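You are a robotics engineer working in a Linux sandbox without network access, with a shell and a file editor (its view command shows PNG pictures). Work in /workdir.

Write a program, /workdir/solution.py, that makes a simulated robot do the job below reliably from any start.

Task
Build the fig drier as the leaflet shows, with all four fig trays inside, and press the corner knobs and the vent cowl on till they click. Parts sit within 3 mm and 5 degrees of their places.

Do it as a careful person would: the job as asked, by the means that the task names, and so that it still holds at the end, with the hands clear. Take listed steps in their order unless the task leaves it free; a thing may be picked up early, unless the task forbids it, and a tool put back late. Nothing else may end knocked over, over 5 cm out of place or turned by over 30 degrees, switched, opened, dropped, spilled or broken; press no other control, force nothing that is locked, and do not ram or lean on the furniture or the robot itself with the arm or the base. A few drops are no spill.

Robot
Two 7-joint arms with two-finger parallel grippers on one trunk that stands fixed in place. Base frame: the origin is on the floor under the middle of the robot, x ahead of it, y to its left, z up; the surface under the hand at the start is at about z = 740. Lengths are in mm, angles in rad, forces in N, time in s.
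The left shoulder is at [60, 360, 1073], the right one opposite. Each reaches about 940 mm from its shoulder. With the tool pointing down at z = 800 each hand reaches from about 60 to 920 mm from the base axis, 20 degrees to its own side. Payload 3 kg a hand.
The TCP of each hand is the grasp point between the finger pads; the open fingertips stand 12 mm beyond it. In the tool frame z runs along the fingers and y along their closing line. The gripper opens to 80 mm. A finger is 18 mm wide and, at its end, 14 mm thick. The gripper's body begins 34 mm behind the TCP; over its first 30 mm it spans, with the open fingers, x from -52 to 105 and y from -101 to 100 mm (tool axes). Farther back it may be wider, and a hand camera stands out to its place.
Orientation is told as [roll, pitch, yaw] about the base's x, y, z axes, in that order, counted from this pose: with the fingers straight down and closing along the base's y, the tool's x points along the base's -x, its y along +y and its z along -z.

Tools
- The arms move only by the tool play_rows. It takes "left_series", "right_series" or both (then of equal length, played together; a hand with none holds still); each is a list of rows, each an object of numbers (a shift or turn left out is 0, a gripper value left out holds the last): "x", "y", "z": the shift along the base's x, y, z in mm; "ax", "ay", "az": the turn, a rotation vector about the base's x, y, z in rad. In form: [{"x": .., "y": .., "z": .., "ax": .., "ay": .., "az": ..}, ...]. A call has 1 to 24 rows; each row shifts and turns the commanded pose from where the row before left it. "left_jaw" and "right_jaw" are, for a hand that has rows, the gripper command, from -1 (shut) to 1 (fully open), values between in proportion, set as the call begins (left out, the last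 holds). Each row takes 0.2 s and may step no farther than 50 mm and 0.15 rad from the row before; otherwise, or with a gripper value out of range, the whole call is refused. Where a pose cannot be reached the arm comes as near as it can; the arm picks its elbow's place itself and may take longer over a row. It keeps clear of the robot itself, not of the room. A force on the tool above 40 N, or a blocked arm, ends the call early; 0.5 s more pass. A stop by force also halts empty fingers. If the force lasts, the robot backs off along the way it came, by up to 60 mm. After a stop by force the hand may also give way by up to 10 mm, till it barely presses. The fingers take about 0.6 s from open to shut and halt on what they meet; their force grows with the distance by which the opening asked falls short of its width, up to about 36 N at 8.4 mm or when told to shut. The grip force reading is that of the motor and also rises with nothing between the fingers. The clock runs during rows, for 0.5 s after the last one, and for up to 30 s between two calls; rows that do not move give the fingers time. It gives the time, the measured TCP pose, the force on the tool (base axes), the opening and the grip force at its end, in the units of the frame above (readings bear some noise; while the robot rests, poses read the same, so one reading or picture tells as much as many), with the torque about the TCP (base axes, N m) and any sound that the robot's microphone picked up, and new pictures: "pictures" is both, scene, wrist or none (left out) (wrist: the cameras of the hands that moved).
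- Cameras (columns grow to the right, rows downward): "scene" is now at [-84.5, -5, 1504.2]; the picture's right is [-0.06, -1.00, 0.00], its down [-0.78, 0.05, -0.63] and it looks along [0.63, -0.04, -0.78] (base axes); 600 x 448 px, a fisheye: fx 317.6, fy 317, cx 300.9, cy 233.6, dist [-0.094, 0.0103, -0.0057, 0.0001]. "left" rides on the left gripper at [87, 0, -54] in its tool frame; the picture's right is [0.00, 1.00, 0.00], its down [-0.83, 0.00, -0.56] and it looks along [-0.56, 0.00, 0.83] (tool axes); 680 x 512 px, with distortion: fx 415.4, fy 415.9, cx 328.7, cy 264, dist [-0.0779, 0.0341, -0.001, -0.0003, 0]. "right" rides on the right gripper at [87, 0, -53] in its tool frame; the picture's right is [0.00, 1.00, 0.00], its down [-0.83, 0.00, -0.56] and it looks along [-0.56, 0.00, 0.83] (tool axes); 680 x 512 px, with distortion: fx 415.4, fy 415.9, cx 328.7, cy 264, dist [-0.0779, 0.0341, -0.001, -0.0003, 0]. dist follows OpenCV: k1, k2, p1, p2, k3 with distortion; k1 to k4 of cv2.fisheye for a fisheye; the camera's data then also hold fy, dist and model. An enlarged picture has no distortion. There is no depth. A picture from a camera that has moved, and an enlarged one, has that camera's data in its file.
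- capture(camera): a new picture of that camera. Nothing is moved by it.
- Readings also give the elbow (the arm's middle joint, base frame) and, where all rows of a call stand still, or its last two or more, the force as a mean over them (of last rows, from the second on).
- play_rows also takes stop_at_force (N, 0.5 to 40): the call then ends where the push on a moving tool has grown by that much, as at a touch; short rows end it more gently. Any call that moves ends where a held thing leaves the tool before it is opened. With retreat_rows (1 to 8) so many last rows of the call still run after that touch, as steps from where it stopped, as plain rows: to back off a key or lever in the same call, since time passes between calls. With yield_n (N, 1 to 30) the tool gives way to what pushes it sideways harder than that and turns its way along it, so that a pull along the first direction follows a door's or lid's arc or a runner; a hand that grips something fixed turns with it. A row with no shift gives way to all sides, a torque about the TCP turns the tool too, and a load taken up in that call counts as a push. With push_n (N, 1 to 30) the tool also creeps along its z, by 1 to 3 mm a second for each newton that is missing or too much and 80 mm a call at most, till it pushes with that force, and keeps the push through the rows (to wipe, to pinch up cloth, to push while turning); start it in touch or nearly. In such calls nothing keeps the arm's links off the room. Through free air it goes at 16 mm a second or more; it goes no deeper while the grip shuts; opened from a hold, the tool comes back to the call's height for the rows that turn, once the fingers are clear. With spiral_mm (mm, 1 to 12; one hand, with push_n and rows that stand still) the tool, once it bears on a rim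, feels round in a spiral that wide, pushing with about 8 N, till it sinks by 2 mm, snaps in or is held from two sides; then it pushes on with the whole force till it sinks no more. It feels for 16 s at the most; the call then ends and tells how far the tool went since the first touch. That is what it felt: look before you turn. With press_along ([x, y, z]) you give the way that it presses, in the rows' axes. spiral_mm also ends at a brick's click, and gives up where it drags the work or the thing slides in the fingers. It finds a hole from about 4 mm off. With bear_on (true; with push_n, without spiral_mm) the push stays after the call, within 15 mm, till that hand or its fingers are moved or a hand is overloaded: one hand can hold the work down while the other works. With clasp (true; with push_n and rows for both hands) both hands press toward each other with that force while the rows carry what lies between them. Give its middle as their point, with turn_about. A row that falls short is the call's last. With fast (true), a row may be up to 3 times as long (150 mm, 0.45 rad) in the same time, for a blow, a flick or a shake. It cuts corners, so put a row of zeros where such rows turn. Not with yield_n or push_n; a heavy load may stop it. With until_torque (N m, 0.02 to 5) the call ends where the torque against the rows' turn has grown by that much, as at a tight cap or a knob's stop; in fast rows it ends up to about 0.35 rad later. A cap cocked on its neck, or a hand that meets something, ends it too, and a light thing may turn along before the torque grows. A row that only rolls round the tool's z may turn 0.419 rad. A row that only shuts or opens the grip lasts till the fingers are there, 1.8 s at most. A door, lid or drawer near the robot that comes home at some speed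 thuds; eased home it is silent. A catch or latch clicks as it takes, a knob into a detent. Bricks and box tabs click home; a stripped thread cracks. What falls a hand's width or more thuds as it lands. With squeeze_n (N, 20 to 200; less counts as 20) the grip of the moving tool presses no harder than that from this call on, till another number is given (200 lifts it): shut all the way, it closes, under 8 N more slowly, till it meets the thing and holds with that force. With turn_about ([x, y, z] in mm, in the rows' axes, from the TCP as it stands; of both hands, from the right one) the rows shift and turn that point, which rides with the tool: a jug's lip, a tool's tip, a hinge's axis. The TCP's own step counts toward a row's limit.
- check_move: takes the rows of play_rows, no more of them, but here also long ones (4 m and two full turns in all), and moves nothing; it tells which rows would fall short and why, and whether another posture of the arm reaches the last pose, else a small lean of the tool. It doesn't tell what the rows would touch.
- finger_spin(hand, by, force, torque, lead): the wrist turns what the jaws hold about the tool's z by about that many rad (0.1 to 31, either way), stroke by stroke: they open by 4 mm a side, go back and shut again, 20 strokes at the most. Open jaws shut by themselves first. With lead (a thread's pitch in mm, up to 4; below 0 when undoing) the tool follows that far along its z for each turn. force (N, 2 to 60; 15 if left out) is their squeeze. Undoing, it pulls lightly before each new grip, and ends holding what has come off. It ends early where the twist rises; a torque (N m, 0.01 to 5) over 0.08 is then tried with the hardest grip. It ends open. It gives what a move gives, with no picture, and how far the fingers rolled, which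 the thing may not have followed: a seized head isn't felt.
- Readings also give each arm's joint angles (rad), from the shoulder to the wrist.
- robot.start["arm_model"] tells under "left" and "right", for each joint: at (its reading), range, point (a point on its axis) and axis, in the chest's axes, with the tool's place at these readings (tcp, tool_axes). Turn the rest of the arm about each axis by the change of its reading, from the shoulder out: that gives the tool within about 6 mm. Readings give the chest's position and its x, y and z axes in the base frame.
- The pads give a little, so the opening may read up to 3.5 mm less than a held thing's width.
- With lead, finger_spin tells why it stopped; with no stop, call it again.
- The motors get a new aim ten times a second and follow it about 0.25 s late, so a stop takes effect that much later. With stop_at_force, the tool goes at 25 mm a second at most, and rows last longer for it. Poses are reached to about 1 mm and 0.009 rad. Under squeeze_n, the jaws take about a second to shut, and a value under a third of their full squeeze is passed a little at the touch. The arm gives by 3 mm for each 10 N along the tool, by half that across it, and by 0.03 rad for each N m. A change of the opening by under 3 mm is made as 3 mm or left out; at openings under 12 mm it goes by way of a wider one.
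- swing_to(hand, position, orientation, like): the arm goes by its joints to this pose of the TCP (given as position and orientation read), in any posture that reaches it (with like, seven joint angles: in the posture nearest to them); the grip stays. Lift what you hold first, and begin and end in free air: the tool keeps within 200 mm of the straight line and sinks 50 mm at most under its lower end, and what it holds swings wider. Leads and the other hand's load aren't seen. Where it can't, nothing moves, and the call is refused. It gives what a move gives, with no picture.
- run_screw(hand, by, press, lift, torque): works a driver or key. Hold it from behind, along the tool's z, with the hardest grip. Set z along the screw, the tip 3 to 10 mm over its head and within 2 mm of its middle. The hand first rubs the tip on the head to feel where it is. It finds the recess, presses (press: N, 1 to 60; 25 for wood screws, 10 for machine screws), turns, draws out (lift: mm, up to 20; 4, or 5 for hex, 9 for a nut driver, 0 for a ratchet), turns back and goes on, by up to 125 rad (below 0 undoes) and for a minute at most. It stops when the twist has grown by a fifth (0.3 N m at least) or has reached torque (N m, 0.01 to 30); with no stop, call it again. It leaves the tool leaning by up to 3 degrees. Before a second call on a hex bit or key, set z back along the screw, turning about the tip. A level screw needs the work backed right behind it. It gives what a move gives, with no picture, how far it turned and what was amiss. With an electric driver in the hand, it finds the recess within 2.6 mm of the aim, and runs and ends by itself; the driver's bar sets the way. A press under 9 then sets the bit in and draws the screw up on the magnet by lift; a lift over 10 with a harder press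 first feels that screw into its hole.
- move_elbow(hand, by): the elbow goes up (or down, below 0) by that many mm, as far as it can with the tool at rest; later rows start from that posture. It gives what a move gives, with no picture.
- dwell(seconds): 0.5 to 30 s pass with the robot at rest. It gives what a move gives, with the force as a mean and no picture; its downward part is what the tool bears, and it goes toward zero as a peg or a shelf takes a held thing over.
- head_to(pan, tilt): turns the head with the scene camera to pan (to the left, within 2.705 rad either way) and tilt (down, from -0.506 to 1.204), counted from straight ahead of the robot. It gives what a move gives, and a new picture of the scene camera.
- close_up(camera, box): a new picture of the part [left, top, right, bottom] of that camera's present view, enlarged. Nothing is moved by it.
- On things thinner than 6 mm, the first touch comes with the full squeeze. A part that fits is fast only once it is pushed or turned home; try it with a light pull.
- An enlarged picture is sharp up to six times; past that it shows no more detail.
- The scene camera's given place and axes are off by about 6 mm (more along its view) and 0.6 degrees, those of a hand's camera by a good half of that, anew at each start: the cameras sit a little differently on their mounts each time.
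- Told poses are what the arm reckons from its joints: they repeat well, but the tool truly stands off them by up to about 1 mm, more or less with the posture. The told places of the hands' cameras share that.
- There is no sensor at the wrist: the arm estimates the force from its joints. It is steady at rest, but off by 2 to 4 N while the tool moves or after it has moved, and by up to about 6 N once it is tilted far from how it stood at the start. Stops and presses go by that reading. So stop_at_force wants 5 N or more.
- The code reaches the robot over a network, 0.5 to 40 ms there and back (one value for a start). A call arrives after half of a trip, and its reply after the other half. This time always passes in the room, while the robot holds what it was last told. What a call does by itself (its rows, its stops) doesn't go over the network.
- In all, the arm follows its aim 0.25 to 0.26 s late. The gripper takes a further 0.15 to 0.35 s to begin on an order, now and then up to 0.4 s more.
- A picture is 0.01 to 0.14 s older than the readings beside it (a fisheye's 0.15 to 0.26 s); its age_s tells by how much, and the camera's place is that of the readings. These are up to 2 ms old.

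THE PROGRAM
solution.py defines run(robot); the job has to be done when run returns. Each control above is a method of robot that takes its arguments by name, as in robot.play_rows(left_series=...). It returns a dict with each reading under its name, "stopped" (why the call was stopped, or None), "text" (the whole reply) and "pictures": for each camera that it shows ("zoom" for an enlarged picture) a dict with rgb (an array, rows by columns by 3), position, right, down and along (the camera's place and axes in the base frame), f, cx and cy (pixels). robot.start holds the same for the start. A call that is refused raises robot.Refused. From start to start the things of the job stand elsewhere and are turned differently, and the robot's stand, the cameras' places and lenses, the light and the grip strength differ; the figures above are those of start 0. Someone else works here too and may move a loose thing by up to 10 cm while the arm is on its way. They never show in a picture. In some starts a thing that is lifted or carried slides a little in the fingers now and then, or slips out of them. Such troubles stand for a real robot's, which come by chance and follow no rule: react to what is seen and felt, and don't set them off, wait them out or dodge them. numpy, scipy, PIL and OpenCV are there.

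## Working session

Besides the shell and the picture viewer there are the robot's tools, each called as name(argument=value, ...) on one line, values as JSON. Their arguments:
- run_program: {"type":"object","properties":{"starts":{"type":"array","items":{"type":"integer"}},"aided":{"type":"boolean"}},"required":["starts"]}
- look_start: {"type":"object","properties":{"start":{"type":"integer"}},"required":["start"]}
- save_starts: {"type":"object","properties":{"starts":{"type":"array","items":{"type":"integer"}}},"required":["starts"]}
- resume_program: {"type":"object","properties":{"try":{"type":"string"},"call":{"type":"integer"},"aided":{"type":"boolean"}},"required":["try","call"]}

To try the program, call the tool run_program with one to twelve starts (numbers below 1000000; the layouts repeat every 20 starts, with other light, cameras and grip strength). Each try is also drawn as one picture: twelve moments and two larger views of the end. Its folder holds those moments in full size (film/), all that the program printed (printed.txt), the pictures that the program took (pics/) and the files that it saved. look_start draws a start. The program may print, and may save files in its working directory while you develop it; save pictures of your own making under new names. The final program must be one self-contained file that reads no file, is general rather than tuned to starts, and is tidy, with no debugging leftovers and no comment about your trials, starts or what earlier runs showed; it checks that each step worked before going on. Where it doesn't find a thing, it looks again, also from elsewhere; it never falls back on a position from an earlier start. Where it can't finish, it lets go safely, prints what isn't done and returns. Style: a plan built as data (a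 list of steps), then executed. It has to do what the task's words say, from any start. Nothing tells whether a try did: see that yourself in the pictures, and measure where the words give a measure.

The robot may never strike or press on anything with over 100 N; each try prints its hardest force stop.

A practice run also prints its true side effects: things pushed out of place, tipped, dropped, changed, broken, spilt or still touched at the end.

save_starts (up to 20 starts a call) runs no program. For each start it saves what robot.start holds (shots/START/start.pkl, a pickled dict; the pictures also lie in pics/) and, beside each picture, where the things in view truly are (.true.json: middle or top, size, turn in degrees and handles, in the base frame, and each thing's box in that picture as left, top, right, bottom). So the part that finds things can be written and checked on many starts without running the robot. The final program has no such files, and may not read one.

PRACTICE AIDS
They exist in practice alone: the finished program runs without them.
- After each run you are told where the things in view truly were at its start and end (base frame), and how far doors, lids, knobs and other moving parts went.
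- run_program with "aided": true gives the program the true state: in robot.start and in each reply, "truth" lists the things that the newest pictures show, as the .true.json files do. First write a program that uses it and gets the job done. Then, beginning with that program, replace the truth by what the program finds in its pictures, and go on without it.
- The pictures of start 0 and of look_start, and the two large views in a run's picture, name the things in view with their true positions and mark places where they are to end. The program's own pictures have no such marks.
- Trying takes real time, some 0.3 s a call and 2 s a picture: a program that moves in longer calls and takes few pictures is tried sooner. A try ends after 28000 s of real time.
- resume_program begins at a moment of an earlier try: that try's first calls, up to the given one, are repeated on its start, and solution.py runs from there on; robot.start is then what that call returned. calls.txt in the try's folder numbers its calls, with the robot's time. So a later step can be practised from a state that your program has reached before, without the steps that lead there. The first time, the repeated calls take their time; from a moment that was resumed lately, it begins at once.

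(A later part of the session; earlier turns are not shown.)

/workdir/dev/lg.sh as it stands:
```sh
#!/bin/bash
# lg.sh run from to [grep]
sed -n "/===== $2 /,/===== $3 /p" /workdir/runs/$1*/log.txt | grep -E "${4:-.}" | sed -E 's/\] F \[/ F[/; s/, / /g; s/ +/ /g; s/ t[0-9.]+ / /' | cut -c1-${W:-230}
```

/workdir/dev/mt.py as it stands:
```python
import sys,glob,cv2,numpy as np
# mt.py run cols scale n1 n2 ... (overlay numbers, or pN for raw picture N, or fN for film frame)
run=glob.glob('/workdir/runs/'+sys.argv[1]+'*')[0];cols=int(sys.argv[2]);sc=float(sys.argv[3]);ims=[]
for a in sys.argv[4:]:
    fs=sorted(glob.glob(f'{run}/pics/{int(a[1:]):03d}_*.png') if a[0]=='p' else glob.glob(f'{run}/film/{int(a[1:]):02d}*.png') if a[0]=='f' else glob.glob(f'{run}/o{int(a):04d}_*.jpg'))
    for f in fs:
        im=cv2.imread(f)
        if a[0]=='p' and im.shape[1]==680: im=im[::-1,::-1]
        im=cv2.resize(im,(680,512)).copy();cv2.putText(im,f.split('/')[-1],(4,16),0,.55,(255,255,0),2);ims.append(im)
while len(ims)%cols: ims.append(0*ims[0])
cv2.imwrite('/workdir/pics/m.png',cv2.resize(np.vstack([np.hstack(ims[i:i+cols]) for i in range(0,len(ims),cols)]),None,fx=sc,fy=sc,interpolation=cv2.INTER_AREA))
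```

```bash
cd /workdir && W=200 dev/lg.sh 014 14 19 | grep -v "fit candidates" | cut -c1-200 | awk 'NR<=200' | grep -vE "settle|set_jaws" | head -150
```

```text
385 ===== 14 press corner knob 1 on 0s
386 travel<visit r 17 [-108.8 -361.7 17.5] -> [569.6 -426.0 975.3] [0.0 0.0 -0.269 F[0.2 1.4 2.2] w 59.8 
389 pick<take r 7 [ 58.2 -14.8 -185.4] -> [629.1 -440.5 789.9] [-0.002 -0.002 -0.256 F[-1.6 0.4 2.1] w 41.6 
390 fit sight<pick KNOB q=0.77 [ 628.81 -440.42 739.16 0.01 -0.01 105.08] d [-0.17 -0.85 -0.73 -0. -0.01 0. ] true [628.0 -442.0] z740.0 yaw-95.0 tilt0
394 feel<pick r 5 [ 0. 0. -22.] -> [628.9 -441.0 754.3] [-0.002 -0.001 -0.256 F[-2.6 0.3 4.7] w 41.6 
396 pick<take r 3 [ 0. 0. 30.] -> [629.0 -441.1 784.6] [0.005 0.0 -0.264 F[-0.3 0.6 1.6] w 21.1 
397 travel<line_up r 18 [126.5 455.2 190.5] -> [755.4 14.3 974.6] [-0.003 0.005 0.374 F[-1.6 1.5 2.8] w 20.8 
399 adj measure KNOB q 0.78 0.66 0.69 0.83 [-0.8 -0.2 -1.3 0.1 0.0 0.2] [0.6 0.7 -1.1 -0.0 -0.2 -0.0] [0.8 -0.4 0.2 0.1 -0.1 -0.1] at [755.7 15.1 958.5 -0.1 0.2 141.4] rel [85.2 69.1 219.1 -0.1 0.1 13
402 engage<press_on r 6 [-0. -0. -8.] -> [754.0 12.9 927.5] [-0.002 0.005 0.38 F[0.0 1.8 2.9] w 20.8 
404 adj measure KNOB q 0.98 0.72 0.71 1.00 [-0.2 0.4 0.1 0.0 -0.1 0.0] [-0.3 0.1 0.1 -0.0 0.2 0.0] [0.3 -0.3 -0.3 0.0 0.0 -0.1] at [754.0 13.7 911.4 0.1 0.4 141.8] rel [83.7 67.6 171.9 0.2 0.3 135.1] 
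405 feel<press_on r 3 [ 0. 0. -3.2] -> [754.3 12.7 925.1] [-0.002 0.005 0.38 F[1.5 0.4 2.1] w 20.8 
407 press_on<carry_out r 3 [ 0. 0. 30.] -> [754.6 12.6 954.7] [-0.002 0.005 0.38 F[-0.9 0.1 2.5] w 41.9 
409 feel<press_with_fingertips r 20 [ 0. 0. -40.] -> [755.1 12.7 942.2] [-0.002 0.005 0.38 F[-0.2 3.0 3.2] w 0.0 STOP stopped in row 11 (right hand): touch; the commanded pose now lies on the row's li
410 press<press_with_fingertips r 3 [ 0. 0. -3.] -> [755.0 12.8 942.1] [-0.002 0.002 0.38 F[-0.4 1.7 7.3] w 0.0 
411 press<press_with_fingertips r 3 [ 0. 0. -3.] -> [754.9 12.9 941.9] [-0.002 -0.002 0.38 F[0.3 1.9 11.4] w 0.0 
412 press<press_with_fingertips r 3 [ 0. 0. -3.] -> [755.1 13.0 941.8] [-0.002 -0.004 0.38 F[-0.3 3.0 16.9] w 0.0 
413 press<press_with_fingertips r 3 [ 0. 0. -3.] -> [755.6 12.9 940.9] [0.0 -0.005 0.381 F[-1.0 0.1 20.0] w 0.0 [('HEARD' 'snap')]
414 press<press_with_fingertips r 4 [ 0. 0. 37.] -> [754.2 12.4 966.4] [-0.002 0.005 0.38 F[-0.9 0.1 0.2] w 0.0 
416 adj measure KNOB q 0.64 0.35 0.75 0.54 [0.3 0.1 0.2 0.0 0.1 0.0] [-0.1 -1.0 -1.6 -0.0 0.1 -0.0] [-0.4 -0.0 -0.1 -0.0 0.0 -0.0] at [755.0 14.2 907.4 -0.0 0.4 141.8] rel [84.2 67.9 167.8 -0.1 0.3 13
416 adj measure KNOB q 0.70 0.43 0.75 0.42 [0.3 0.1 0.2 0.0 0.1 -0.0] [-0.3 -1.2 -1.8 -0.0 -0.0 -0.0] [-0.4 -0.0 -0.2 -0.0 0.0 0.0] at [755.2 14.2 907.2 0.1 0.3 141.8] rel [84.4 67.9 167.5 0.1 0.2 135
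416 adj measure KNOB q 0.69 0.22 0.75 0.38 [0.2 0.0 0.4 0.0 0.1 -0.0] [4.4 -0.9 -2.7 -0.2 0.1 -0.0] [-0.3 0.0 -0.3 -0.0 0.0 0.0] at [751.4 16.9 906.3 -0.1 0.1 141.8] rel [81.0 71.1 166.6 -0.2 0.0 135.
416 adj measure KNOB q 0.69 0.23 0.75 0.26 [0.5 0.2 0.0 0.0 0.1 -0.0] [-6.5 -0.3 2.8 0.2 -0.1 -0.0] [-0.6 -0.1 0.1 -0.0 0.0 0.0] at [759.5 9.7 911.8 0.4 0.6 141.8] rel [87.9 62.9 172.4 0.3 0.4 135.1] 
416 adj measure KNOB q 0.86 0.39 0.75 0.20 [0.5 0.1 0.0 -0.0 0.1 0.0] [-0.4 -0.7 5.7 -0.1 0.0 -0.0] [-0.6 -0.1 0.1 -0.0 0.0 -0.0] at [755.1 13.8 914.7 0.1 0.3 141.8] rel [84.1 67.4 175.3 0.0 0.1 135.1
416 adj measure KNOB q 0.71 0.16 0.75 0.44 [0.3 0.1 0.3 0.0 0.1 -0.0] [0.2 -1.3 -1.4 0.0 -0.1 -0.0] [-0.4 -0.1 -0.2 -0.0 0.0 0.0] at [754.9 14.6 907.7 0.3 0.3 141.8] rel [84.1 68.4 168.0 0.2 0.2 135.1
416 adj measure KNOB q 0.69 0.22 0.75 0.38 [0.2 0.0 0.4 0.0 0.1 -0.0] [4.4 -0.9 -2.7 -0.2 0.1 -0.0] [-0.3 0.0 -0.3 -0.0 0.0 0.0] at [751.4 16.9 906.3 -0.1 0.1 141.8] rel [81.0 71.1 166.6 -0.2 0.1 135.
416 adj measure KNOB q 0.69 0.23 0.74 0.26 [0.4 0.2 0.1 0.0 0.1 -0.0] [-7.6 -0.1 2.2 0.0 0.1 -0.0] [-0.5 -0.1 0.0 -0.0 0.0 0.0] at [760.3 8.9 911.2 -0.0 0.4 141.8] rel [88.7 62.0 171.7 -0.1 0.3 135.1]
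416 adj measure KNOB q 0.88 0.41 0.75 0.22 [0.5 0.1 -0.0 0.0 0.1 -0.0] [-0.5 -0.8 5.5 -0.2 -0.1 0.0] [-0.6 -0.1 0.1 -0.0 0.0 0.0] at [755.2 13.8 914.5 0.2 0.1 141.8] rel [84.1 67.4 175.1 0.1 -0.1 135.
416 adj measure KNOB q 0.69 0.43 0.75 0.42 [0.3 0.1 0.2 0.0 0.1 -0.0] [-0.3 -1.2 -1.9 -0.1 -0.0 -0.0] [-0.5 -0.1 -0.1 -0.0 0.0 0.0] at [755.3 14.2 907.1 0.1 0.3 141.8] rel [84.4 67.9 167.5 0.0 0.2 135
416 adj measure KNOB q 0.71 0.37 0.75 0.67 [0.3 0.1 0.3 0.0 0.1 -0.1] [0.2 -0.7 -1.2 0.2 -0.0 0.0] [-0.4 -0.0 -0.2 -0.0 0.0 0.1] at [754.6 14.1 907.9 0.2 0.6 141.8] rel [83.7 68.0 168.1 0.2 0.5 135.1]
416 adj measure KNOB q 0.68 0.29 0.74 0.16 [0.4 0.1 0.1 0.0 0.1 -0.0] [-9.6 1.0 -0.1 -0.3 -0.3 0.0] [-0.5 -0.1 -0.0 -0.0 0.0 0.0] at [761.3 6.8 909.0 0.4 -0.1 141.8] rel [89.4 59.8 169.4 0.3 -0.2 135.
416 adj measure KNOB q 0.80 0.30 0.75 0.19 [0.4 0.1 0.1 0.0 0.1 -0.0] [-2.9 -4.1 3.0 0.1 -0.4 -0.0] [-0.5 -0.0 0.1 -0.0 0.0 0.0] at [759.1 15.0 912.0 0.6 0.3 141.8] rel [88.2 68.1 172.6 0.5 0.1 135.1]
416 adj measure KNOB q 0.71 0.29 0.75 0.59 [0.1 0.0 0.5 0.0 0.1 -0.0] [5.1 -1.1 -7.5 -0.0 0.3 0.0] [-0.2 0.0 -0.4 -0.0 0.0 0.1] at [750.9 17.4 901.5 -0.3 0.5 141.8] rel [80.7 71.8 161.5 -0.3 0.4 135.1
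416 adj measure KNOB q 0.69 0.23 0.75 0.39 [0.2 0.0 0.4 0.0 0.1 -0.0] [4.5 -0.9 -2.9 -0.3 0.2 0.0] [-0.3 0.0 -0.3 -0.0 0.0 0.0] at [751.3 17.0 906.1 -0.2 0.0 141.8] rel [81.0 71.2 166.3 -0.3 -0.0 135.
416 adj measure KNOB q 0.71 0.33 0.75 0.22 [0.6 0.2 -0.1 0.0 0.1 -0.0] [-5.0 1.6 3.4 0.2 -0.1 0.0] [-0.7 -0.2 0.2 -0.0 0.0 0.0] at [757.3 9.2 912.5 0.4 0.5 141.8] rel [85.5 62.6 173.2 0.3 0.4 135.1] t
416 adj measure KNOB q 0.91 0.33 0.75 0.21 [0.5 0.1 -0.0 -0.0 0.1 -0.0] [-0.4 -0.8 5.7 -0.0 0.1 0.0] [-0.6 -0.1 0.1 -0.0 0.0 0.0] at [755.1 13.8 914.7 0.0 0.4 141.8] rel [84.0 67.5 175.3 -0.0 0.3 135.
416 adj measure KNOB q 0.70 0.44 0.75 0.35 [0.5 0.2 -0.0 0.0 0.1 -0.0] [1.0 1.2 -1.6 -0.1 -0.2 0.0] [-0.6 -0.2 0.1 -0.0 0.0 0.0] at [752.8 13.1 907.5 0.3 0.2 141.8] rel [81.6 67.1 168.1 0.2 0.1 135.1]
416 adj measure KNOB q 0.71 0.28 0.75 0.39 [0.2 0.0 0.4 0.0 0.1 -0.0] [-0.0 -1.0 -1.5 0.1 0.1 -0.0] [-0.3 0.0 -0.3 -0.0 0.0 0.0] at [754.9 14.2 907.5 0.1 0.6 141.8] rel [84.2 68.1 167.7 0.1 0.5 135.1]
416 adj measure KNOB q 0.68 0.28 0.74 0.16 [0.4 0.1 0.2 0.0 0.1 -0.0] [-9.7 1.0 -0.1 -0.3 -0.2 -0.0] [-0.5 -0.1 -0.1 -0.0 0.0 0.0] at [761.3 6.7 909.0 0.2 -0.0 141.8] rel [89.5 59.7 169.4 0.1 -0.1 135
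416 adj measure KNOB q 0.84 0.30 0.74 0.20 [0.4 0.1 0.1 0.0 0.1 -0.0] [-2.9 -4.0 3.1 -0.0 -0.4 0.0] [-0.6 -0.0 0.1 -0.0 0.0 0.0] at [759.1 14.9 912.1 0.6 0.2 141.8] rel [88.1 68.1 172.7 0.5 0.1 135.1]
416 ===== 15 press corner knob 2 on 61s
417 travel<visit r 14 [ 10. -470.9 11.5] -> [763.7 -458.5 978.4] [-0.004 -0.004 0.058 F[-1.4 0.4 2.1] w 0.0 
420 pick<take r 7 [ 63.1 1.2 -188.3] -> [827.0 -456.3 789.8] [0.004 0.002 0.058 F[-0.2 0.6 1.6] w 42.2 
421 fit sight<pick KNOB q=0.74 [ 827.42 -457.31 738.86 0.01 -0. 153.13] d [-0.84 0.05 -1.04 -0. -0. 0. ] true [827.0 -459.0] z740.0 yaw3.0 tilt0
426 feel<pick r 5 [ 0. 0. -22.] -> [827.0 -457.1 754.1] [0.003 0.002 0.049 F[-1.0 0.6 1.7] w 42.2 
428 pick<take r 3 [ 0. 0. 30.] -> [827.2 -456.8 784.7] [0.003 0.002 0.049 F[-0.8 1.8 1.3] w 21.1 
429 travel<line_up r 15 [-56.6 335.9 193.2] -> [770.3 -120.7 977.0] [-0.005 -0.002 0.382 F[0.3 0.6 1.9] w 21.1 
431 adj measure KNOB q 0.61 0.54 0.72 0.00 [0.3 -0.6 0.1 -0.2 -0.0 0.0] [0.9 0.5 0.6 -0.0 -0.9 -0.0] [-0.2 0.5 -0.2 0.1 -0.0 -0.0] at [771.3 -119.8 962.6 -1.6 -0.3 171.9] rel [84.4 -67.1 222.4 -1.7 -0
431 adj measure KNOB q 0.61 0.42 0.72 0.40 [0.3 -0.6 0.2 -0.2 -0.0 0.0] [0.0 2.2 -4.3 0.0 -0.0 0.0] [-0.2 0.5 -0.2 0.1 -0.0 -0.0] at [769.5 -118.7 957.7 -0.4 0.3 171.9] rel [82.9 -65.8 217.5 -0.4 -0.0
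431 adj measure KNOB q 0.61 0.59 0.72 0.00 [0.3 -0.6 0.1 -0.2 -0.0 0.0] [0.9 0.5 0.6 0.0 -0.9 -0.0] [-0.2 0.5 -0.2 0.1 -0.0 -0.0] at [771.2 -119.8 962.6 -1.6 -0.3 171.9] rel [84.4 -67.1 222.5 -1.7 -0.
435 engage<press_on r 6 [-0. -0. -8.] -> [770.5 -122.1 928.0] [0.002 0.021 0.375 F[-1.4 -0.2 2.0] w 21.1 
437 adj measure KNOB q 0.61 0.59 0.72 0.00 [-0.5 0.1 0.6 -0.0 -0.1 0.1] [-0.2 0.4 0.1 -0.0 0.1 0.0] [0.5 -0.0 -0.5 0.1 0.0 -0.0] at [770.8 -120.9 913.7 0.6 0.1 171.5] rel [84.5 -68.3 172.9 0.6 -0.2 16
438 feel<press_on r 3 [ 0. 0. -4.2] -> [770.5 -122.2 923.6] [0.002 0.021 0.375 F[-0.6 1.1 2.8] w 21.1 
440 press_on<carry_out r 3 [ 0. 0. 30.] -> [770.7 -122.4 953.8] [0.002 0.021 0.377 F[-0.4 0.0 1.9] w 42.2 
442 feel<press_with_fingertips r 20 [ 0. 0. -40.] -> [771.3 -122.0 942.2] [0.002 0.021 0.375 F[-0.1 0.9 2.8] w 0.0 STOP stopped in row 9 (right hand): touch; the commanded pose now lies on the row's l
443 press<press_with_fingertips r 3 [ 0. 0. -3.] -> [771.1 -121.9 942.1] [0.002 0.017 0.375 F[1.0 0.0 6.3] w 0.0 
444 press<press_with_fingertips r 3 [ 0. 0. -3.] -> [771.2 -121.7 941.9] [0.0 0.014 0.375 F[1.0 -0.9 11.0] w 0.0 
445 press<press_with_fingertips r 3 [ 0. 0. -3.] -> [771.7 -121.5 941.7] [0.0 0.012 0.375 F[-0.4 -1.0 15.4] w 0.0 
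446 press<press_with_fingertips r 3 [ 0. 0. -3.] -> [772.3 -121.9 940.9] [0.0 0.011 0.375 F[-2.6 -2.1 18.4] w 0.0 [('HEARD' 'snap')]
447 press<press_with_fingertips r 4 [ 0. 0. 37.] -> [770.0 -121.8 967.1] [0.002 0.021 0.375 F[-1.4 2.1 0.9] w 0.0 
449 adj measure KNOB q 0.58 0.17 0.72 0.46 [0.7 -0.1 -0.6 -0.1 0.1 -0.0] [0.6 -1.0 -1.2 -0.1 -0.2 -0.0] [-0.6 -0.0 0.7 0.0 0.0 -0.0] at [770.3 -120.0 908.0 0.9 -0.1 171.5] rel [83.2 -67.4 167.9 0.7 -0
449 adj measure KNOB q 0.57 0.28 0.72 0.62 [0.7 -0.1 -0.6 -0.1 0.1 -0.0] [-0.2 -0.2 -1.5 -0.1 -0.4 -0.0] [-0.6 -0.0 0.6 0.0 0.0 -0.0] at [771.0 -120.9 907.7 1.1 -0.0 171.5] rel [83.8 -68.4 167.6 1.0 -
449 adj measure KNOB q 0.55 0.20 0.72 0.22 [0.7 -0.1 -0.6 -0.1 0.1 -0.0] [6.1 -0.4 1.0 0.0 0.5 -0.0] [-0.6 -0.0 0.6 0.0 0.0 -0.1] at [764.8 -119.8 910.3 -0.2 0.2 171.5] rel [77.8 -66.5 170.1 -0.3 -0.2
449 adj measure KNOB q 0.57 0.26 0.72 0.10 [0.7 -0.1 -0.6 -0.1 0.1 -0.0] [-7.2 2.2 5.2 -0.2 -0.4 -0.0] [-0.6 -0.0 0.6 0.0 0.0 -0.0] at [777.6 -124.3 914.5 1.2 -0.2 171.5] rel [89.9 -72.5 174.3 1.0 -0.
449 adj measure KNOB q 0.60 0.25 0.73 0.20 [0.7 -0.1 -0.6 -0.1 0.1 -0.0] [-5.3 -4.3 3.4 0.3 -0.4 0.0] [-0.6 -0.0 0.7 0.0 0.0 -0.0] at [776.7 -117.6 912.6 1.3 0.5 171.5] rel [89.9 -65.7 172.5 1.1 -0.0 
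449 adj measure KNOB q 0.56 0.46 0.72 0.60 [0.7 -0.1 -0.6 -0.1 0.1 -0.0] [0.1 -0.1 -1.3 0.2 -0.5 -0.0] [-0.6 -0.0 0.6 0.0 0.0 -0.0] at [770.7 -120.9 907.9 1.4 0.4 171.5] rel [83.5 -68.4 167.8 1.2 -0.1
449 ===== 16 press corner knob 3 on 124s
450 travel<visit r 13 [-246.3 -353.4 10.9] -> [523.7 -474.9 977.7] [-0.004 -0.001 -0.386 F[0.3 0.4 0.1] w 0.0 
453 pick<take r 7 [ 56.4 -23.3 -187.8] -> [581.0 -498.4 790.3] [-0.002 0.0 -0.391 F[-0.6 0.3 2.2] w 41.6 
454 fit sight<pick KNOB q=0.76 [ 580. -498.89 738.75 0.01 -0. 142.9 ] d [-0.26 0.11 -1.08 0. -0.01 0. ] true [580.0 -500.0] z740.0 yaw2.0 tilt0
456 feel<pick r 5 [ 0. 0. -22.] -> [579.6 -499.4 753.4] [0.0 0.0 -0.384 F[-1.8 0.4 1.8] w 41.6 
458 pick<take r 3 [ 0. 0. 30.] -> [579.2 -499.2 783.1] [0.0 0.0 -0.384 F[-0.9 3.2 2.1] w 20.8 
459 travel<line_up r 19 [ 9.1 494.1 194.9] -> [588.3 -4.6 978.5] [-0.002 0.007 0.644 F[-0.5 2.6 0.4] w 20.5 
461 adj measure KNOB q 0.74 0.63 0.70 0.00 [0.5 -0.6 0.2 0.1 -0.0 -0.1] [1.5 0.3 1.1 0.0 -1.4 0.0] [-0.8 0.9 0.3 -0.1 0.0 0.0] at [589.5 -3.3 964.6 1.3 0.4 -158.1] rel [-83.2 70.4 224.5 1.5 0.6 -164.8
463 engage<press_on r 6 [-0. -0. -8.] -> [588.1 -7.5 927.6] [0.0 0.021 0.635 F[-1.5 2.4 2.8] w 20.5 
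465 adj measure KNOB q 0.82 0.58 0.70 0.00 [-0.6 0.4 -0.3 0.1 -0.1 -0.1] [-0.3 0.6 -0.0 0.0 -0.1 0.0] [0.7 -0.6 -0.2 -0.0 -0.0 0.1] at [588.6 -6.0 913.7 0.3 0.2 -158.6] rel [-83.6 67.6 173.9 0.3 0.3 -
466 feel<press_on r 4 [ 0. 0. -5.2] -> [588.1 -7.3 922.7] [0.0 0.021 0.635 F[-1.0 0.7 3.3] w 20.5 
468 press_on<carry_out r 3 [ 0. 0. 30.] -> [588.6 -7.9 952.2] [0.0 0.021 0.635 F[-2.1 2.4 1.9] w 41.6 
470 feel<press_with_fingertips r 20 [ 0. 0. -40.] -> [588.4 -7.4 942.2] [0.0 0.021 0.635 F[-2.1 -0.4 3.9] w 0.0 STOP stopped in row 7 (right hand): touch; the commanded pose now lies on the row's line
471 press<press_with_fingertips r 3 [ 0. 0. -3.] -> [589.2 -7.0 942.0] [0.0 0.017 0.635 F[-2.5 -1.7 8.4] w 0.0 
472 press<press_with_fingertips r 3 [ 0. 0. -3.] -> [589.1 -6.9 941.8] [-0.002 0.014 0.635 F[-2.1 -1.6 13.3] w 0.0 
473 press<press_with_fingertips r 3 [ 0. 0. -3.] -> [589.2 -6.8 941.6] [-0.002 0.012 0.635 F[-2.3 -2.1 16.9] w 0.0 
474 press<press_with_fingertips r 3 [ 0. 0. -3.] -> [589.7 -7.0 940.9] [-0.002 0.012 0.633 F[-2.6 -1.2 22.2] w 0.0 [('HEARD' 'snap')]
475 press<press_with_fingertips r 4 [ 0. 0. 37.] -> [588.4 -8.0 967.6] [0.0 0.02 0.635 F[-1.7 -0.4 0.4] w 0.0 
477 adj measure KNOB q 0.68 0.44 0.71 0.00 [0.3 -0.1 -0.1 0.0 0.1 -0.0] [-0.0 -0.1 -0.5 -0.5 -0.3 0.0] [-0.4 0.2 0.4 -0.0 0.1 0.0] at [588.6 -5.8 908.2 -0.2 0.7 -158.6] rel [-84.0 68.0 168.5 -0.1 0.9 
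477 adj measure KNOB q 0.65 0.41 0.71 0.00 [0.4 0.0 -0.1 0.0 0.1 0.1] [-0.4 0.1 -1.0 0.0 -0.4 0.0] [-0.4 0.1 0.4 -0.0 0.1 -0.1] at [589.0 -5.7 907.7 -0.2 0.1 -158.6] rel [-83.6 68.0 168.0 -0.2 0.2 -16
477 adj measure KNOB q 0.69 0.36 0.71 0.00 [0.3 -0.0 -0.1 0.0 0.1 0.0] [4.7 0.6 -2.9 -0.3 0.2 -0.0] [-0.4 0.2 0.4 -0.0 0.1 -0.0] at [584.5 -8.1 905.8 0.5 0.7 -158.6] rel [-88.4 66.2 166.0 0.6 0.8 -165
477 adj measure KNOB q 0.62 0.17 0.71 0.00 [0.4 0.0 -0.1 0.0 0.1 0.1] [-5.3 -1.1 5.4 0.2 -0.3 0.0] [-0.4 0.1 0.4 -0.0 0.1 -0.1] at [593.1 -2.9 914.2 -0.1 -0.2 -158.6] rel [-79.2 70.4 174.5 -0.0 -0.1 -
477 adj measure KNOB q 0.71 0.45 0.71 0.00 [0.3 -0.1 -0.1 0.0 0.1 -0.0] [-0.1 0.1 -0.6 -0.0 -0.2 0.0] [-0.3 0.2 0.4 -0.0 0.1 0.0] at [588.7 -5.9 908.2 -0.0 0.2 -158.6] rel [-83.9 67.8 168.4 0.0 0.3 -1
477 adj measure KNOB q 0.65 0.41 0.71 0.00 [0.4 0.0 -0.1 0.0 0.1 0.1] [-0.4 0.1 -1.0 0.0 -0.4 0.0] [-0.4 0.1 0.4 -0.0 0.1 -0.1] at [589.0 -5.7 907.7 -0.2 0.1 -158.6] rel [-83.6 68.0 168.0 -0.2 0.2 -16
477 adj measure KNOB q 0.69 0.38 0.71 0.00 [0.3 0.0 -0.1 0.0 0.1 0.0] [4.2 1.4 -3.8 -0.1 0.3 -0.0] [-0.4 0.2 0.4 -0.0 0.1 -0.0] at [585.2 -8.7 904.9 0.7 0.5 -158.6] rel [-87.7 65.5 165.2 0.8 0.5 -165.
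477 adj measure KNOB q 0.61 0.48 0.71 0.00 [0.4 0.0 -0.1 0.0 0.1 0.1] [-0.1 0.7 -0.4 0.1 -0.1 -0.0] [-0.4 0.1 0.4 -0.0 0.1 -0.1] at [588.9 -6.4 908.3 0.3 0.1 -158.6] rel [-83.7 67.3 168.6 0.3 0.2 -165
477 adj measure KNOB q 0.72 0.40 0.71 0.00 [0.3 -0.1 -0.1 0.0 0.1 -0.0] [-0.7 0.3 -1.3 0.4 -0.3 0.0] [-0.3 0.2 0.4 -0.0 0.1 0.0] at [589.3 -5.9 907.4 0.1 -0.4 -158.6] rel [-83.3 67.8 167.7 0.1 -0.3 -1
477 adj measure KNOB q 0.64 0.42 0.71 0.00 [0.4 0.0 -0.2 0.0 0.1 0.1] [-0.7 0.2 -1.4 0.4 -0.3 0.0] [-0.4 0.1 0.4 -0.0 0.1 -0.1] at [589.3 -5.8 907.4 0.0 -0.4 -158.6] rel [-83.3 68.0 167.7 0.1 -0.3 -16
477 adj measure KNOB q 0.67 0.42 0.71 0.00 [0.4 0.0 -0.1 0.0 0.1 0.1] [-0.5 0.7 -1.3 -0.2 0.0 0.0] [-0.4 0.1 0.4 -0.0 0.1 -0.0] at [589.3 -6.3 907.4 0.3 0.4 -158.6] rel [-83.4 67.5 167.7 0.4 0.5 -165.
477 adj measure KNOB q 0.60 0.17 0.71 0.00 [0.4 0.1 -0.1 0.0 0.1 0.1] [-4.6 -1.1 5.7 0.1 -0.2 0.0] [-0.4 0.1 0.4 -0.0 0.1 -0.1] at [592.4 -3.1 914.4 0.1 -0.0 -158.6] rel [-79.9 70.2 174.7 0.1 0.1 -165
477 adj measure KNOB q 0.69 0.21 0.71 0.00 [0.3 -0.1 -0.1 -0.0 0.1 -0.0] [-5.7 -3.5 4.5 0.5 -0.2 -0.0] [-0.3 0.2 0.4 -0.0 0.1 0.0] at [592.6 -0.5 913.3 0.2 -0.5 -158.6] rel [-79.4 72.7 173.6 0.2 -0.4 
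477 adj measure KNOB q 0.66 0.37 0.71 0.00 [0.3 0.0 -0.1 0.0 0.1 0.0] [6.1 2.4 -5.7 -0.1 0.5 -0.0] [-0.4 0.1 0.4 -0.0 0.1 -0.0] at [583.8 -10.3 903.1 1.0 0.4 -158.6] rel [-89.3 64.1 163.3 1.1 0.5 -165
477 adj measure KNOB q 0.69 0.35 0.71 0.00 [0.4 0.0 -0.1 0.0 0.1 0.0] [2.6 0.4 -1.0 -0.3 0.2 0.0] [-0.4 0.1 0.4 -0.0 0.1 -0.0] at [586.3 -7.1 907.7 0.5 0.7 -158.6] rel [-86.4 67.0 168.0 0.6 0.8 -165.2
477 adj measure KNOB q 0.61 0.40 0.71 0.00 [0.4 0.0 -0.1 0.0 0.1 0.1] [-0.7 0.3 -1.3 0.4 -0.3 0.0] [-0.4 0.1 0.4 -0.0 0.1 -0.1] at [589.3 -5.9 907.4 0.1 -0.4 -158.6] rel [-83.3 67.9 167.7 0.1 -0.4 -16
477 adj measure KNOB q 0.72 0.40 0.71 0.00 [0.3 -0.1 -0.1 0.0 0.0 -0.0] [-0.7 0.3 -1.3 0.4 -0.2 0.0] [-0.4 0.2 0.4 -0.0 0.1 0.0] at [589.3 -5.9 907.5 0.1 -0.4 -158.6] rel [-83.3 67.8 167.7 0.1 -0.3 -1
477 adj measure KNOB q 0.62 0.42 0.71 0.00 [0.4 0.1 -0.1 0.0 0.1 0.1] [-0.7 0.2 -1.4 0.4 -0.3 0.0] [-0.4 0.1 0.4 -0.0 0.1 -0.1] at [589.3 -5.8 907.4 0.0 -0.4 -158.6] rel [-83.3 67.9 167.7 0.1 -0.3 -16
477 adj measure KNOB q 0.68 0.43 0.71 0.00 [0.4 0.0 -0.1 0.0 0.1 0.1] [1.9 1.1 1.1 0.2 0.1 -0.0] [-0.4 0.1 0.4 -0.0 0.1 -0.0] at [587.1 -7.6 909.8 0.5 -0.1 -158.6] rel [-85.6 66.4 170.1 0.6 -0.0 -165.
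477 adj measure KNOB q 0.61 0.18 0.71 0.00 [0.4 0.0 -0.1 0.0 0.1 0.1] [-5.3 -1.1 5.4 0.2 -0.3 0.0] [-0.4 0.1 0.4 -0.0 0.1 -0.1] at [593.0 -2.9 914.2 -0.1 -0.2 -158.6] rel [-79.2 70.4 174.5 -0.0 -0.1 -
477 adj measure KNOB q 0.69 0.17 0.71 0.00 [0.3 -0.1 -0.1 0.0 0.1 -0.0] [-5.3 -1.1 5.5 0.2 -0.3 0.0] [-0.3 0.2 0.4 -0.0 0.1 0.0] at [593.1 -2.9 914.3 -0.1 -0.1 -158.6] rel [-79.2 70.3 174.5 -0.1 0.0 -
477 ===== 17 press corner knob 4 on 189s
478 travel<visit r 21 [ 258.8 -460.7 10.7] -> [846.8 -467.8 977.4] [0.0 0.0 2.802 F[-3.0 2.0 2.6] w 0.0 
481 pick<shift r 9 [ 74.8 1.2 -184.4] -> [921.7 -466.1 792.9] [0.003 0.501 2.803 F[-1.9 0.3 1.3] w 42.2 
482 fit sight<pick KNOB q=0.74 [ 921.23 -466.14 738.97 0.02 -0.01 175.4 ] d [ 0.42 -0.34 -1.06 -0.01 -0.01 0. ] true [921.0 -467.0] z740.0 yaw43.0 tilt0
485 feel<pick r 5 [ 0. 0. -22.] -> [921.0 -465.4 757.1] [0.003 0.501 2.803 F[0.0 0.6 3.7] w 42.2 
487 pick<shift r 3 [ 0. 0. 30.] -> [920.8 -465.3 787.2] [-0.005 0.503 2.796 F[0.3 1.6 2.3] w 20.8 
488 travel<put_down r 19 [-302.5 394.5 163.3] -> [617.9 -70.3 950.9] [0.002 0.496 2.998 F[0.5 2.3 3.2] w 20.8 
489 adj put_down KNOB q 0.71 [-0.3 -0.5 0.4 0.0 1.7 0.0] at [618.5 -69.9 933.4 2.1 -0.6 -173.3] true [619.0 -71.0] z935.0 yaw54.0 tilt0
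492 feel<put_down r 11 [ 0. 0. -22.] -> [619.0 -71.6 924.6] [0.004 0.48 2.997 F[0.9 0.9 4.6] w 20.8 
494 put_down<shift r 4 [ 0. 0. 35.] -> [618.2 -72.0 958.1] [0.005 0.47 2.997 F[0.6 -0.1 0.8] w 41.6 
495 withdraw<travel r 16 [ -98.7 -243.2 254.4] -> [518.9 -314.6 1213.4] [-0.004 -0.445 0.998 F[1.7 3.8 1.7] w 41.6 
496 travel<visit l 11 [ 53. -219. -240.9] -> [573.0 -33.5 977.1] [0.0 0.003 -0.674 F[-1.4 0.2 -0.1] w 80.0 
497 fit sight<visit KNOB q=0.79 [ 620.51 -71.86 907.92 0.22 -0.15 -173.39] d [-1.07 0.82 0.39 0.11 0.14 -0. ] true [620.0 -72.0] z908.0 yaw54.0 tilt0
499 pick<take l 3 [ 47.8 -39. -19.5] -> [620.2 -73.1 958.3] [0.003 -0.002 -0.674 F[-1.2 0.1 -0.5] w 41.9 
500 fit sight<pick KNOB q=0.80 [ 619.9 -71.32 908.88 0.36 -0.19 -173.39] d [ 0.54 -0.61 0.97 0.03 0.09 -0. ] true [620.0 -72.0] z908.0 yaw54.0 tilt0
504 feel<pick l 5 [ 0. 0. -22.] -> [620.4 -71.2 924.0] [-0.002 -0.005 -0.667 F[0.2 0.0 0.0] w 41.9 
506 pick<take l 3 [ 0. 0. 30.] -> [620.0 -70.9 953.7] [-0.002 -0.005 -0.667 F[-0.5 0.5 -1.9] w 21.1 
507 travel<line_up l 4 [-15.7 -70. 24.6] -> [604.4 -140.8 978.2] [-0.002 -0.004 -0.669 F[-0.9 0.7 -2.5] w 21.1 
509 adj measure KNOB q 0.71 0.55 0.67 0.00 [-0.8 0.9 2.1 0.1 0.2 0.0] [0.2 0.5 -0.4 0.0 -0.5 0.0] [0.8 0.8 -2.2 0.1 -0.0 0.0] at [605.0 -140.7 962.8 0.8 -0.9 -173.3] rel [-83.3 -68.4 220.6 1.1 -1.0 -1
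511 engage<press_on l 6 [-0. 0. -8.] -> [604.1 -141.4 931.4] [0.0 0.011 -0.669 F[-0.5 0.1 -0.6] w 21.1 
513 adj measure KNOB q 0.84 0.54 0.72 0.00 [0.1 -0.6 -0.3 -0.1 -0.1 0.0] [-0.3 0.1 -0.3 -0.0 -0.1 0.0] [0.0 0.7 -0.3 0.0 -0.1 -0.1] at [604.4 -140.9 915.7 0.0 -0.0 -173.3] rel [-83.6 -68.1 173.8 0.3 0
513 adj measure KNOB q 0.88 0.35 0.71 0.00 [0.1 -0.6 -0.2 -0.1 -0.1 0.0] [-1.1 -1.7 -4.2 -0.0 -0.1 -0.0] [0.0 0.6 -0.3 0.0 -0.1 -0.1] at [602.6 -141.7 911.8 -0.0 0.1 -173.3] rel [-85.5 -68.7 169.8 -0.
513 adj measure KNOB q 0.81 0.40 0.72 0.00 [0.1 -0.6 -0.3 -0.1 -0.1 0.0] [0.8 0.1 5.2 -0.0 -1.3 -0.0] [0.0 0.7 -0.3 0.0 -0.1 -0.1] at [605.6 -141.9 921.2 1.3 -1.2 -173.3] rel [-82.6 -69.2 179.3 1.6 -1
513 adj measure KNOB q 0.88 0.54 0.71 0.00 [0.1 -0.6 -0.2 -0.1 -0.1 0.0] [-0.3 0.1 -0.3 -0.0 -0.2 0.0] [0.0 0.6 -0.3 0.0 -0.1 -0.1] at [604.4 -140.9 915.7 0.1 -0.1 -173.3] rel [-83.6 -68.1 173.8 -0.3 
513 adj measure KNOB q 0.81 0.43 0.71 0.00 [0.1 -0.6 -0.3 -0.1 -0.1 0.0] [0.9 0.1 5.2 -0.0 -1.3 -0.0] [0.0 0.7 -0.3 0.0 -0.1 -0.1] at [605.6 -141.9 921.2 1.4 -1.2 -173.3] rel [-82.6 -69.3 179.3 1.6 -1
513 adj measure KNOB q 0.88 0.35 0.71 0.00 [0.1 -0.6 -0.2 -0.1 -0.1 0.1] [-1.1 -1.7 -4.2 -0.0 -0.0 -0.0] [0.0 0.7 -0.3 0.0 -0.1 -0.1] at [602.6 -141.7 911.8 -0.1 0.1 -173.3] rel [-85.5 -68.6 169.9 -0.
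513 adj measure KNOB q 0.81 0.29 0.71 0.00 [0.1 -0.6 -0.3 -0.1 -0.1 0.0] [1.1 -0.6 4.7 -0.0 0.5 -0.0] [0.0 0.7 -0.3 0.0 -0.1 -0.1] at [605.0 -142.2 920.7 -0.7 0.6 -173.3] rel [-83.2 -69.5 178.8 -0.5 0
513 adj measure KNOB q 0.88 0.54 0.71 0.00 [0.1 -0.6 -0.2 -0.1 -0.1 0.1] [-0.3 0.1 -0.3 -0.0 -0.2 0.0] [0.0 0.7 -0.3 0.0 -0.1 -0.1] at [604.4 -140.9 915.7 0.1 -0.1 -173.3] rel [-83.6 -68.1 173.8 -0.3 
513 adj measure KNOB q 0.81 0.40 0.71 0.00 [0.1 -0.6 -0.3 -0.1 -0.1 0.0] [0.8 0.1 5.2 -0.0 -1.3 -0.0] [0.0 0.7 -0.3 0.0 -0.1 -0.1] at [605.6 -141.9 921.2 1.3 -1.2 -173.3] rel [-82.6 -69.2 179.3 1.6 -1
513 adj measure KNOB q 0.88 0.35 0.71 0.00 [0.1 -0.6 -0.2 -0.1 -0.1 0.1] [-1.2 -1.7 -4.1 -0.0 -0.1 -0.0] [0.0 0.7 -0.3 0.0 -0.1 -0.1] at [602.5 -141.7 911.9 -0.0 0.1 -173.3] rel [-85.6 -68.6 169.9 -0.
513 adj measure KNOB q 0.80 0.40 0.71 0.00 [0.2 -0.6 -0.3 -0.1 -0.1 -0.0] [0.8 0.1 5.2 -0.0 -1.3 -0.0] [0.0 0.7 -0.2 0.0 -0.1 -0.1] at [605.6 -141.8 921.2 1.4 -1.2 -173.3] rel [-82.5 -69.2 179.3 1.6 -
513 adj measure KNOB q 0.88 0.54 0.71 0.00 [0.1 -0.6 -0.2 -0.1 -0.1 0.1] [-0.3 0.1 -0.3 -0.0 -0.1 0.0] [0.0 0.7 -0.3 0.0 -0.1 -0.1] at [604.4 -140.9 915.7 0.0 -0.0 -173.3] rel [-83.6 -68.1 173.8 -0.3 
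513 adj measure KNOB q 0.80 0.40 0.71 0.00 [0.1 -0.6 -0.3 -0.1 -0.1 0.0] [0.8 0.1 5.2 -0.0 -1.3 -0.0] [0.0 0.7 -0.3 0.0 -0.1 -0.1] at [605.6 -141.9 921.2 1.3 -1.2 -173.3] rel [-82.6 -69.2 179.3 1.5 -1
513 adj measure KNOB q 0.88 0.39 0.71 0.00 [0.1 -0.6 -0.2 -0.1 -0.1 0.1] [-1.2 -1.8 -4.3 0.0 -0.1 0.0] [0.0 0.7 -0.3 0.0 -0.1 -0.1] at [602.4 -141.8 911.7 0.0 0.0 -173.3] rel [-85.7 -68.7 169.7 -0.3 -
513 adj measure KNOB q 0.81 0.28 0.71 0.00 [0.1 -0.6 -0.3 -0.1 -0.1 0.0] [0.6 0.2 2.9 -0.0 0.4 -0.0] [0.0 0.7 -0.3 0.0 -0.1 -0.1] at [605.1 -141.3 918.9 -0.6 0.5 -173.3] rel [-83.0 -68.6 177.0 -0.4 0.
513 adj measure KNOB q 0.88 0.54 0.71 0.00 [0.1 -0.6 -0.2 -0.1 -0.1 0.1] [-0.2 0.1 -0.3 -0.0 -0.1 0.0] [0.0 0.7 -0.3 0.0 -0.1 -0.1] at [604.4 -140.9 915.7 0.0 -0.0 -173.3] rel [-83.6 -68.1 173.8 -0.3 
513 adj measure KNOB q 0.81 0.40 0.71 0.00 [0.1 -0.6 -0.3 -0.1 -0.1 0.0] [0.9 0.1 5.2 -0.0 -1.3 -0.0] [0.0 0.7 -0.3 0.0 -0.1 -0.1] at [605.6 -141.9 921.2 1.3 -1.2 -173.3] rel [-82.5 -69.2 179.3 1.5 -1
513 adj measure KNOB q 0.88 0.35 0.71 0.00 [0.1 -0.6 -0.2 -0.1 -0.1 0.1] [-1.2 -1.6 -4.1 -0.0 -0.2 0.0] [0.0 0.7 -0.3 0.0 -0.1 -0.1] at [602.6 -141.7 911.9 0.1 -0.1 -173.3] rel [-85.5 -68.6 169.9 -0.3
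513 adj measure KNOB q 0.78 0.40 0.72 0.00 [0.2 -0.6 -0.3 -0.1 -0.1 -0.0] [0.9 0.0 5.2 -0.0 -1.3 -0.0] [0.0 0.6 -0.2 0.0 -0.1 -0.1] at [605.6 -141.9 921.2 1.3 -1.2 -173.3] rel [-82.6 -69.3 179.3 1.5 -
513 adj measure KNOB q 0.88 0.54 0.71 0.00 [0.1 -0.6 -0.2 -0.1 -0.1 0.1] [-0.3 0.1 -0.3 -0.0 -0.2 0.0] [0.0 0.7 -0.3 0.0 -0.1 -0.1] at [604.4 -140.9 915.7 0.1 -0.1 -173.3] rel [-83.6 -68.1 173.8 -0.3 
513 adj measure KNOB q 0.80 0.40 0.71 0.00 [0.2 -0.6 -0.3 -0.1 -0.1 -0.0] [0.9 0.1 5.2 -0.0 -1.3 -0.0] [0.0 0.7 -0.2 0.0 -0.1 -0.1] at [605.6 -141.8 921.2 1.3 -1.2 -173.3] rel [-82.5 -69.2 179.3 1.5 -
514 feel<press_on l 4 [ 0. 0. -5.1] -> [604.1 -141.3 925.4] [0.0 0.011 -0.667 F[0.0 -0.6 -0.4] w 21.1 
516 press_on<carry_out l 3 [ 0. 0. 30.] -> [603.7 -141.4 955.6] [0.0 0.011 -0.667 F[-0.3 -0.6 -1.8] w 42.2 
518 feel<press_with_fingertips l 20 [ 0. 0. -40.] -> [604.1 -141.6 941.8] [0.0 0.011 -0.667 F[-1.1 0.6 0.8] w 0.0 STOP stopped in row 10 (left hand): touch; the commanded pose now lies on the row's li
519 press<press_with_fingertips l 3 [ 0. 0. -3.] -> [604.1 -141.5 941.7] [0.0 0.009 -0.667 F[0.0 0.0 4.9] w 0.0 
520 press<press_with_fingertips l 3 [ 0. 0. -3.] -> [604.0 -141.8 941.6] [0.0 0.007 -0.667 F[-0.2 1.8 8.7] w 0.0 
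```

View /workdir/runs/014_start0/film.png

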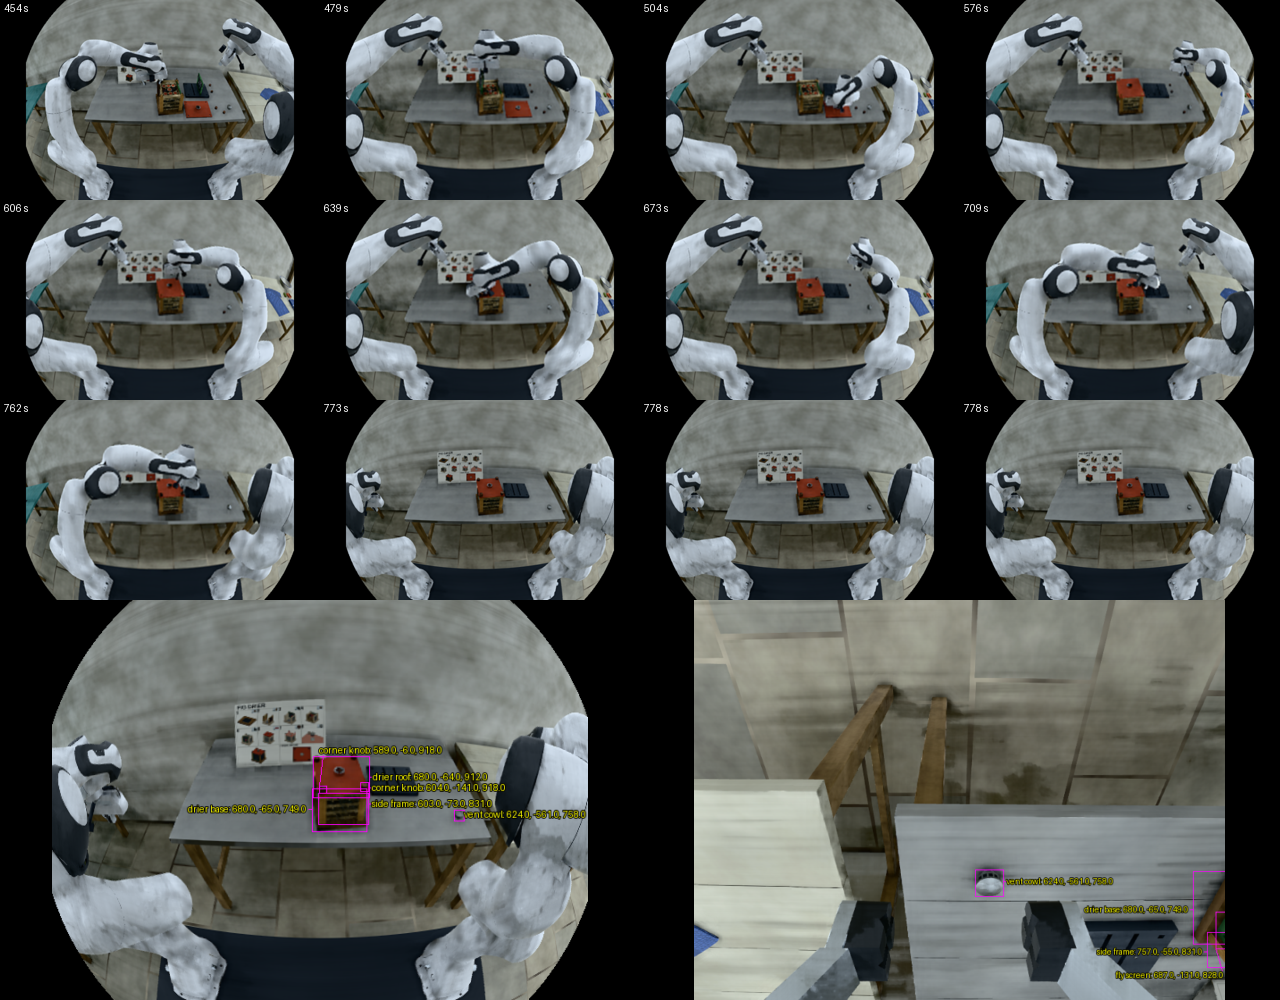

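```bash
cd /workdir && grep -E "HEARD|!!!" runs/014_start0/log.txt | cut -c1-60,150-260 | head; python3 dev/mt.py 014 3 0.7 399 513 416 | head; ls runs/014_start0/o05*
```

```text
413 press<press_with_fingertips r t554.8 3 [ 0.  0. -3.] -> 
446 press<press_with_fingertips r t609.5 3 [ 0.  0. -3.] -> ]
474 press<press_with_fingertips r t648.1 3 [ 0.  0. -3.] -> )]
522 press<press_with_fingertips l t741.0 3 [ 0.  0. -3.] -> ]
525 !!! press corner knob 4 on: the corner knob is not seen 
531 !!! press corner knob 4 on: no corner knob was found
535 !!! press corner knob 4 on: no corner knob was found
539 !!! press corner knob 4 on: no corner knob was found
539 !!! FAILED at 17 press corner knob 4 on
runs/014_start0/o0500_KNOB0.jpg
runs/014_start0/o0509_m_KNOB0.jpg
runs/014_start0/o0509_m_KNOB1.jpg
runs/014_start0/o0513_m_KNOB0.jpg
runs/014_start0/o0513_m_KNOB1.jpg
runs/014_start0/o0525_m_KNOB0.jpg
runs/014_start0/o0525_m_KNOB1.jpg
```

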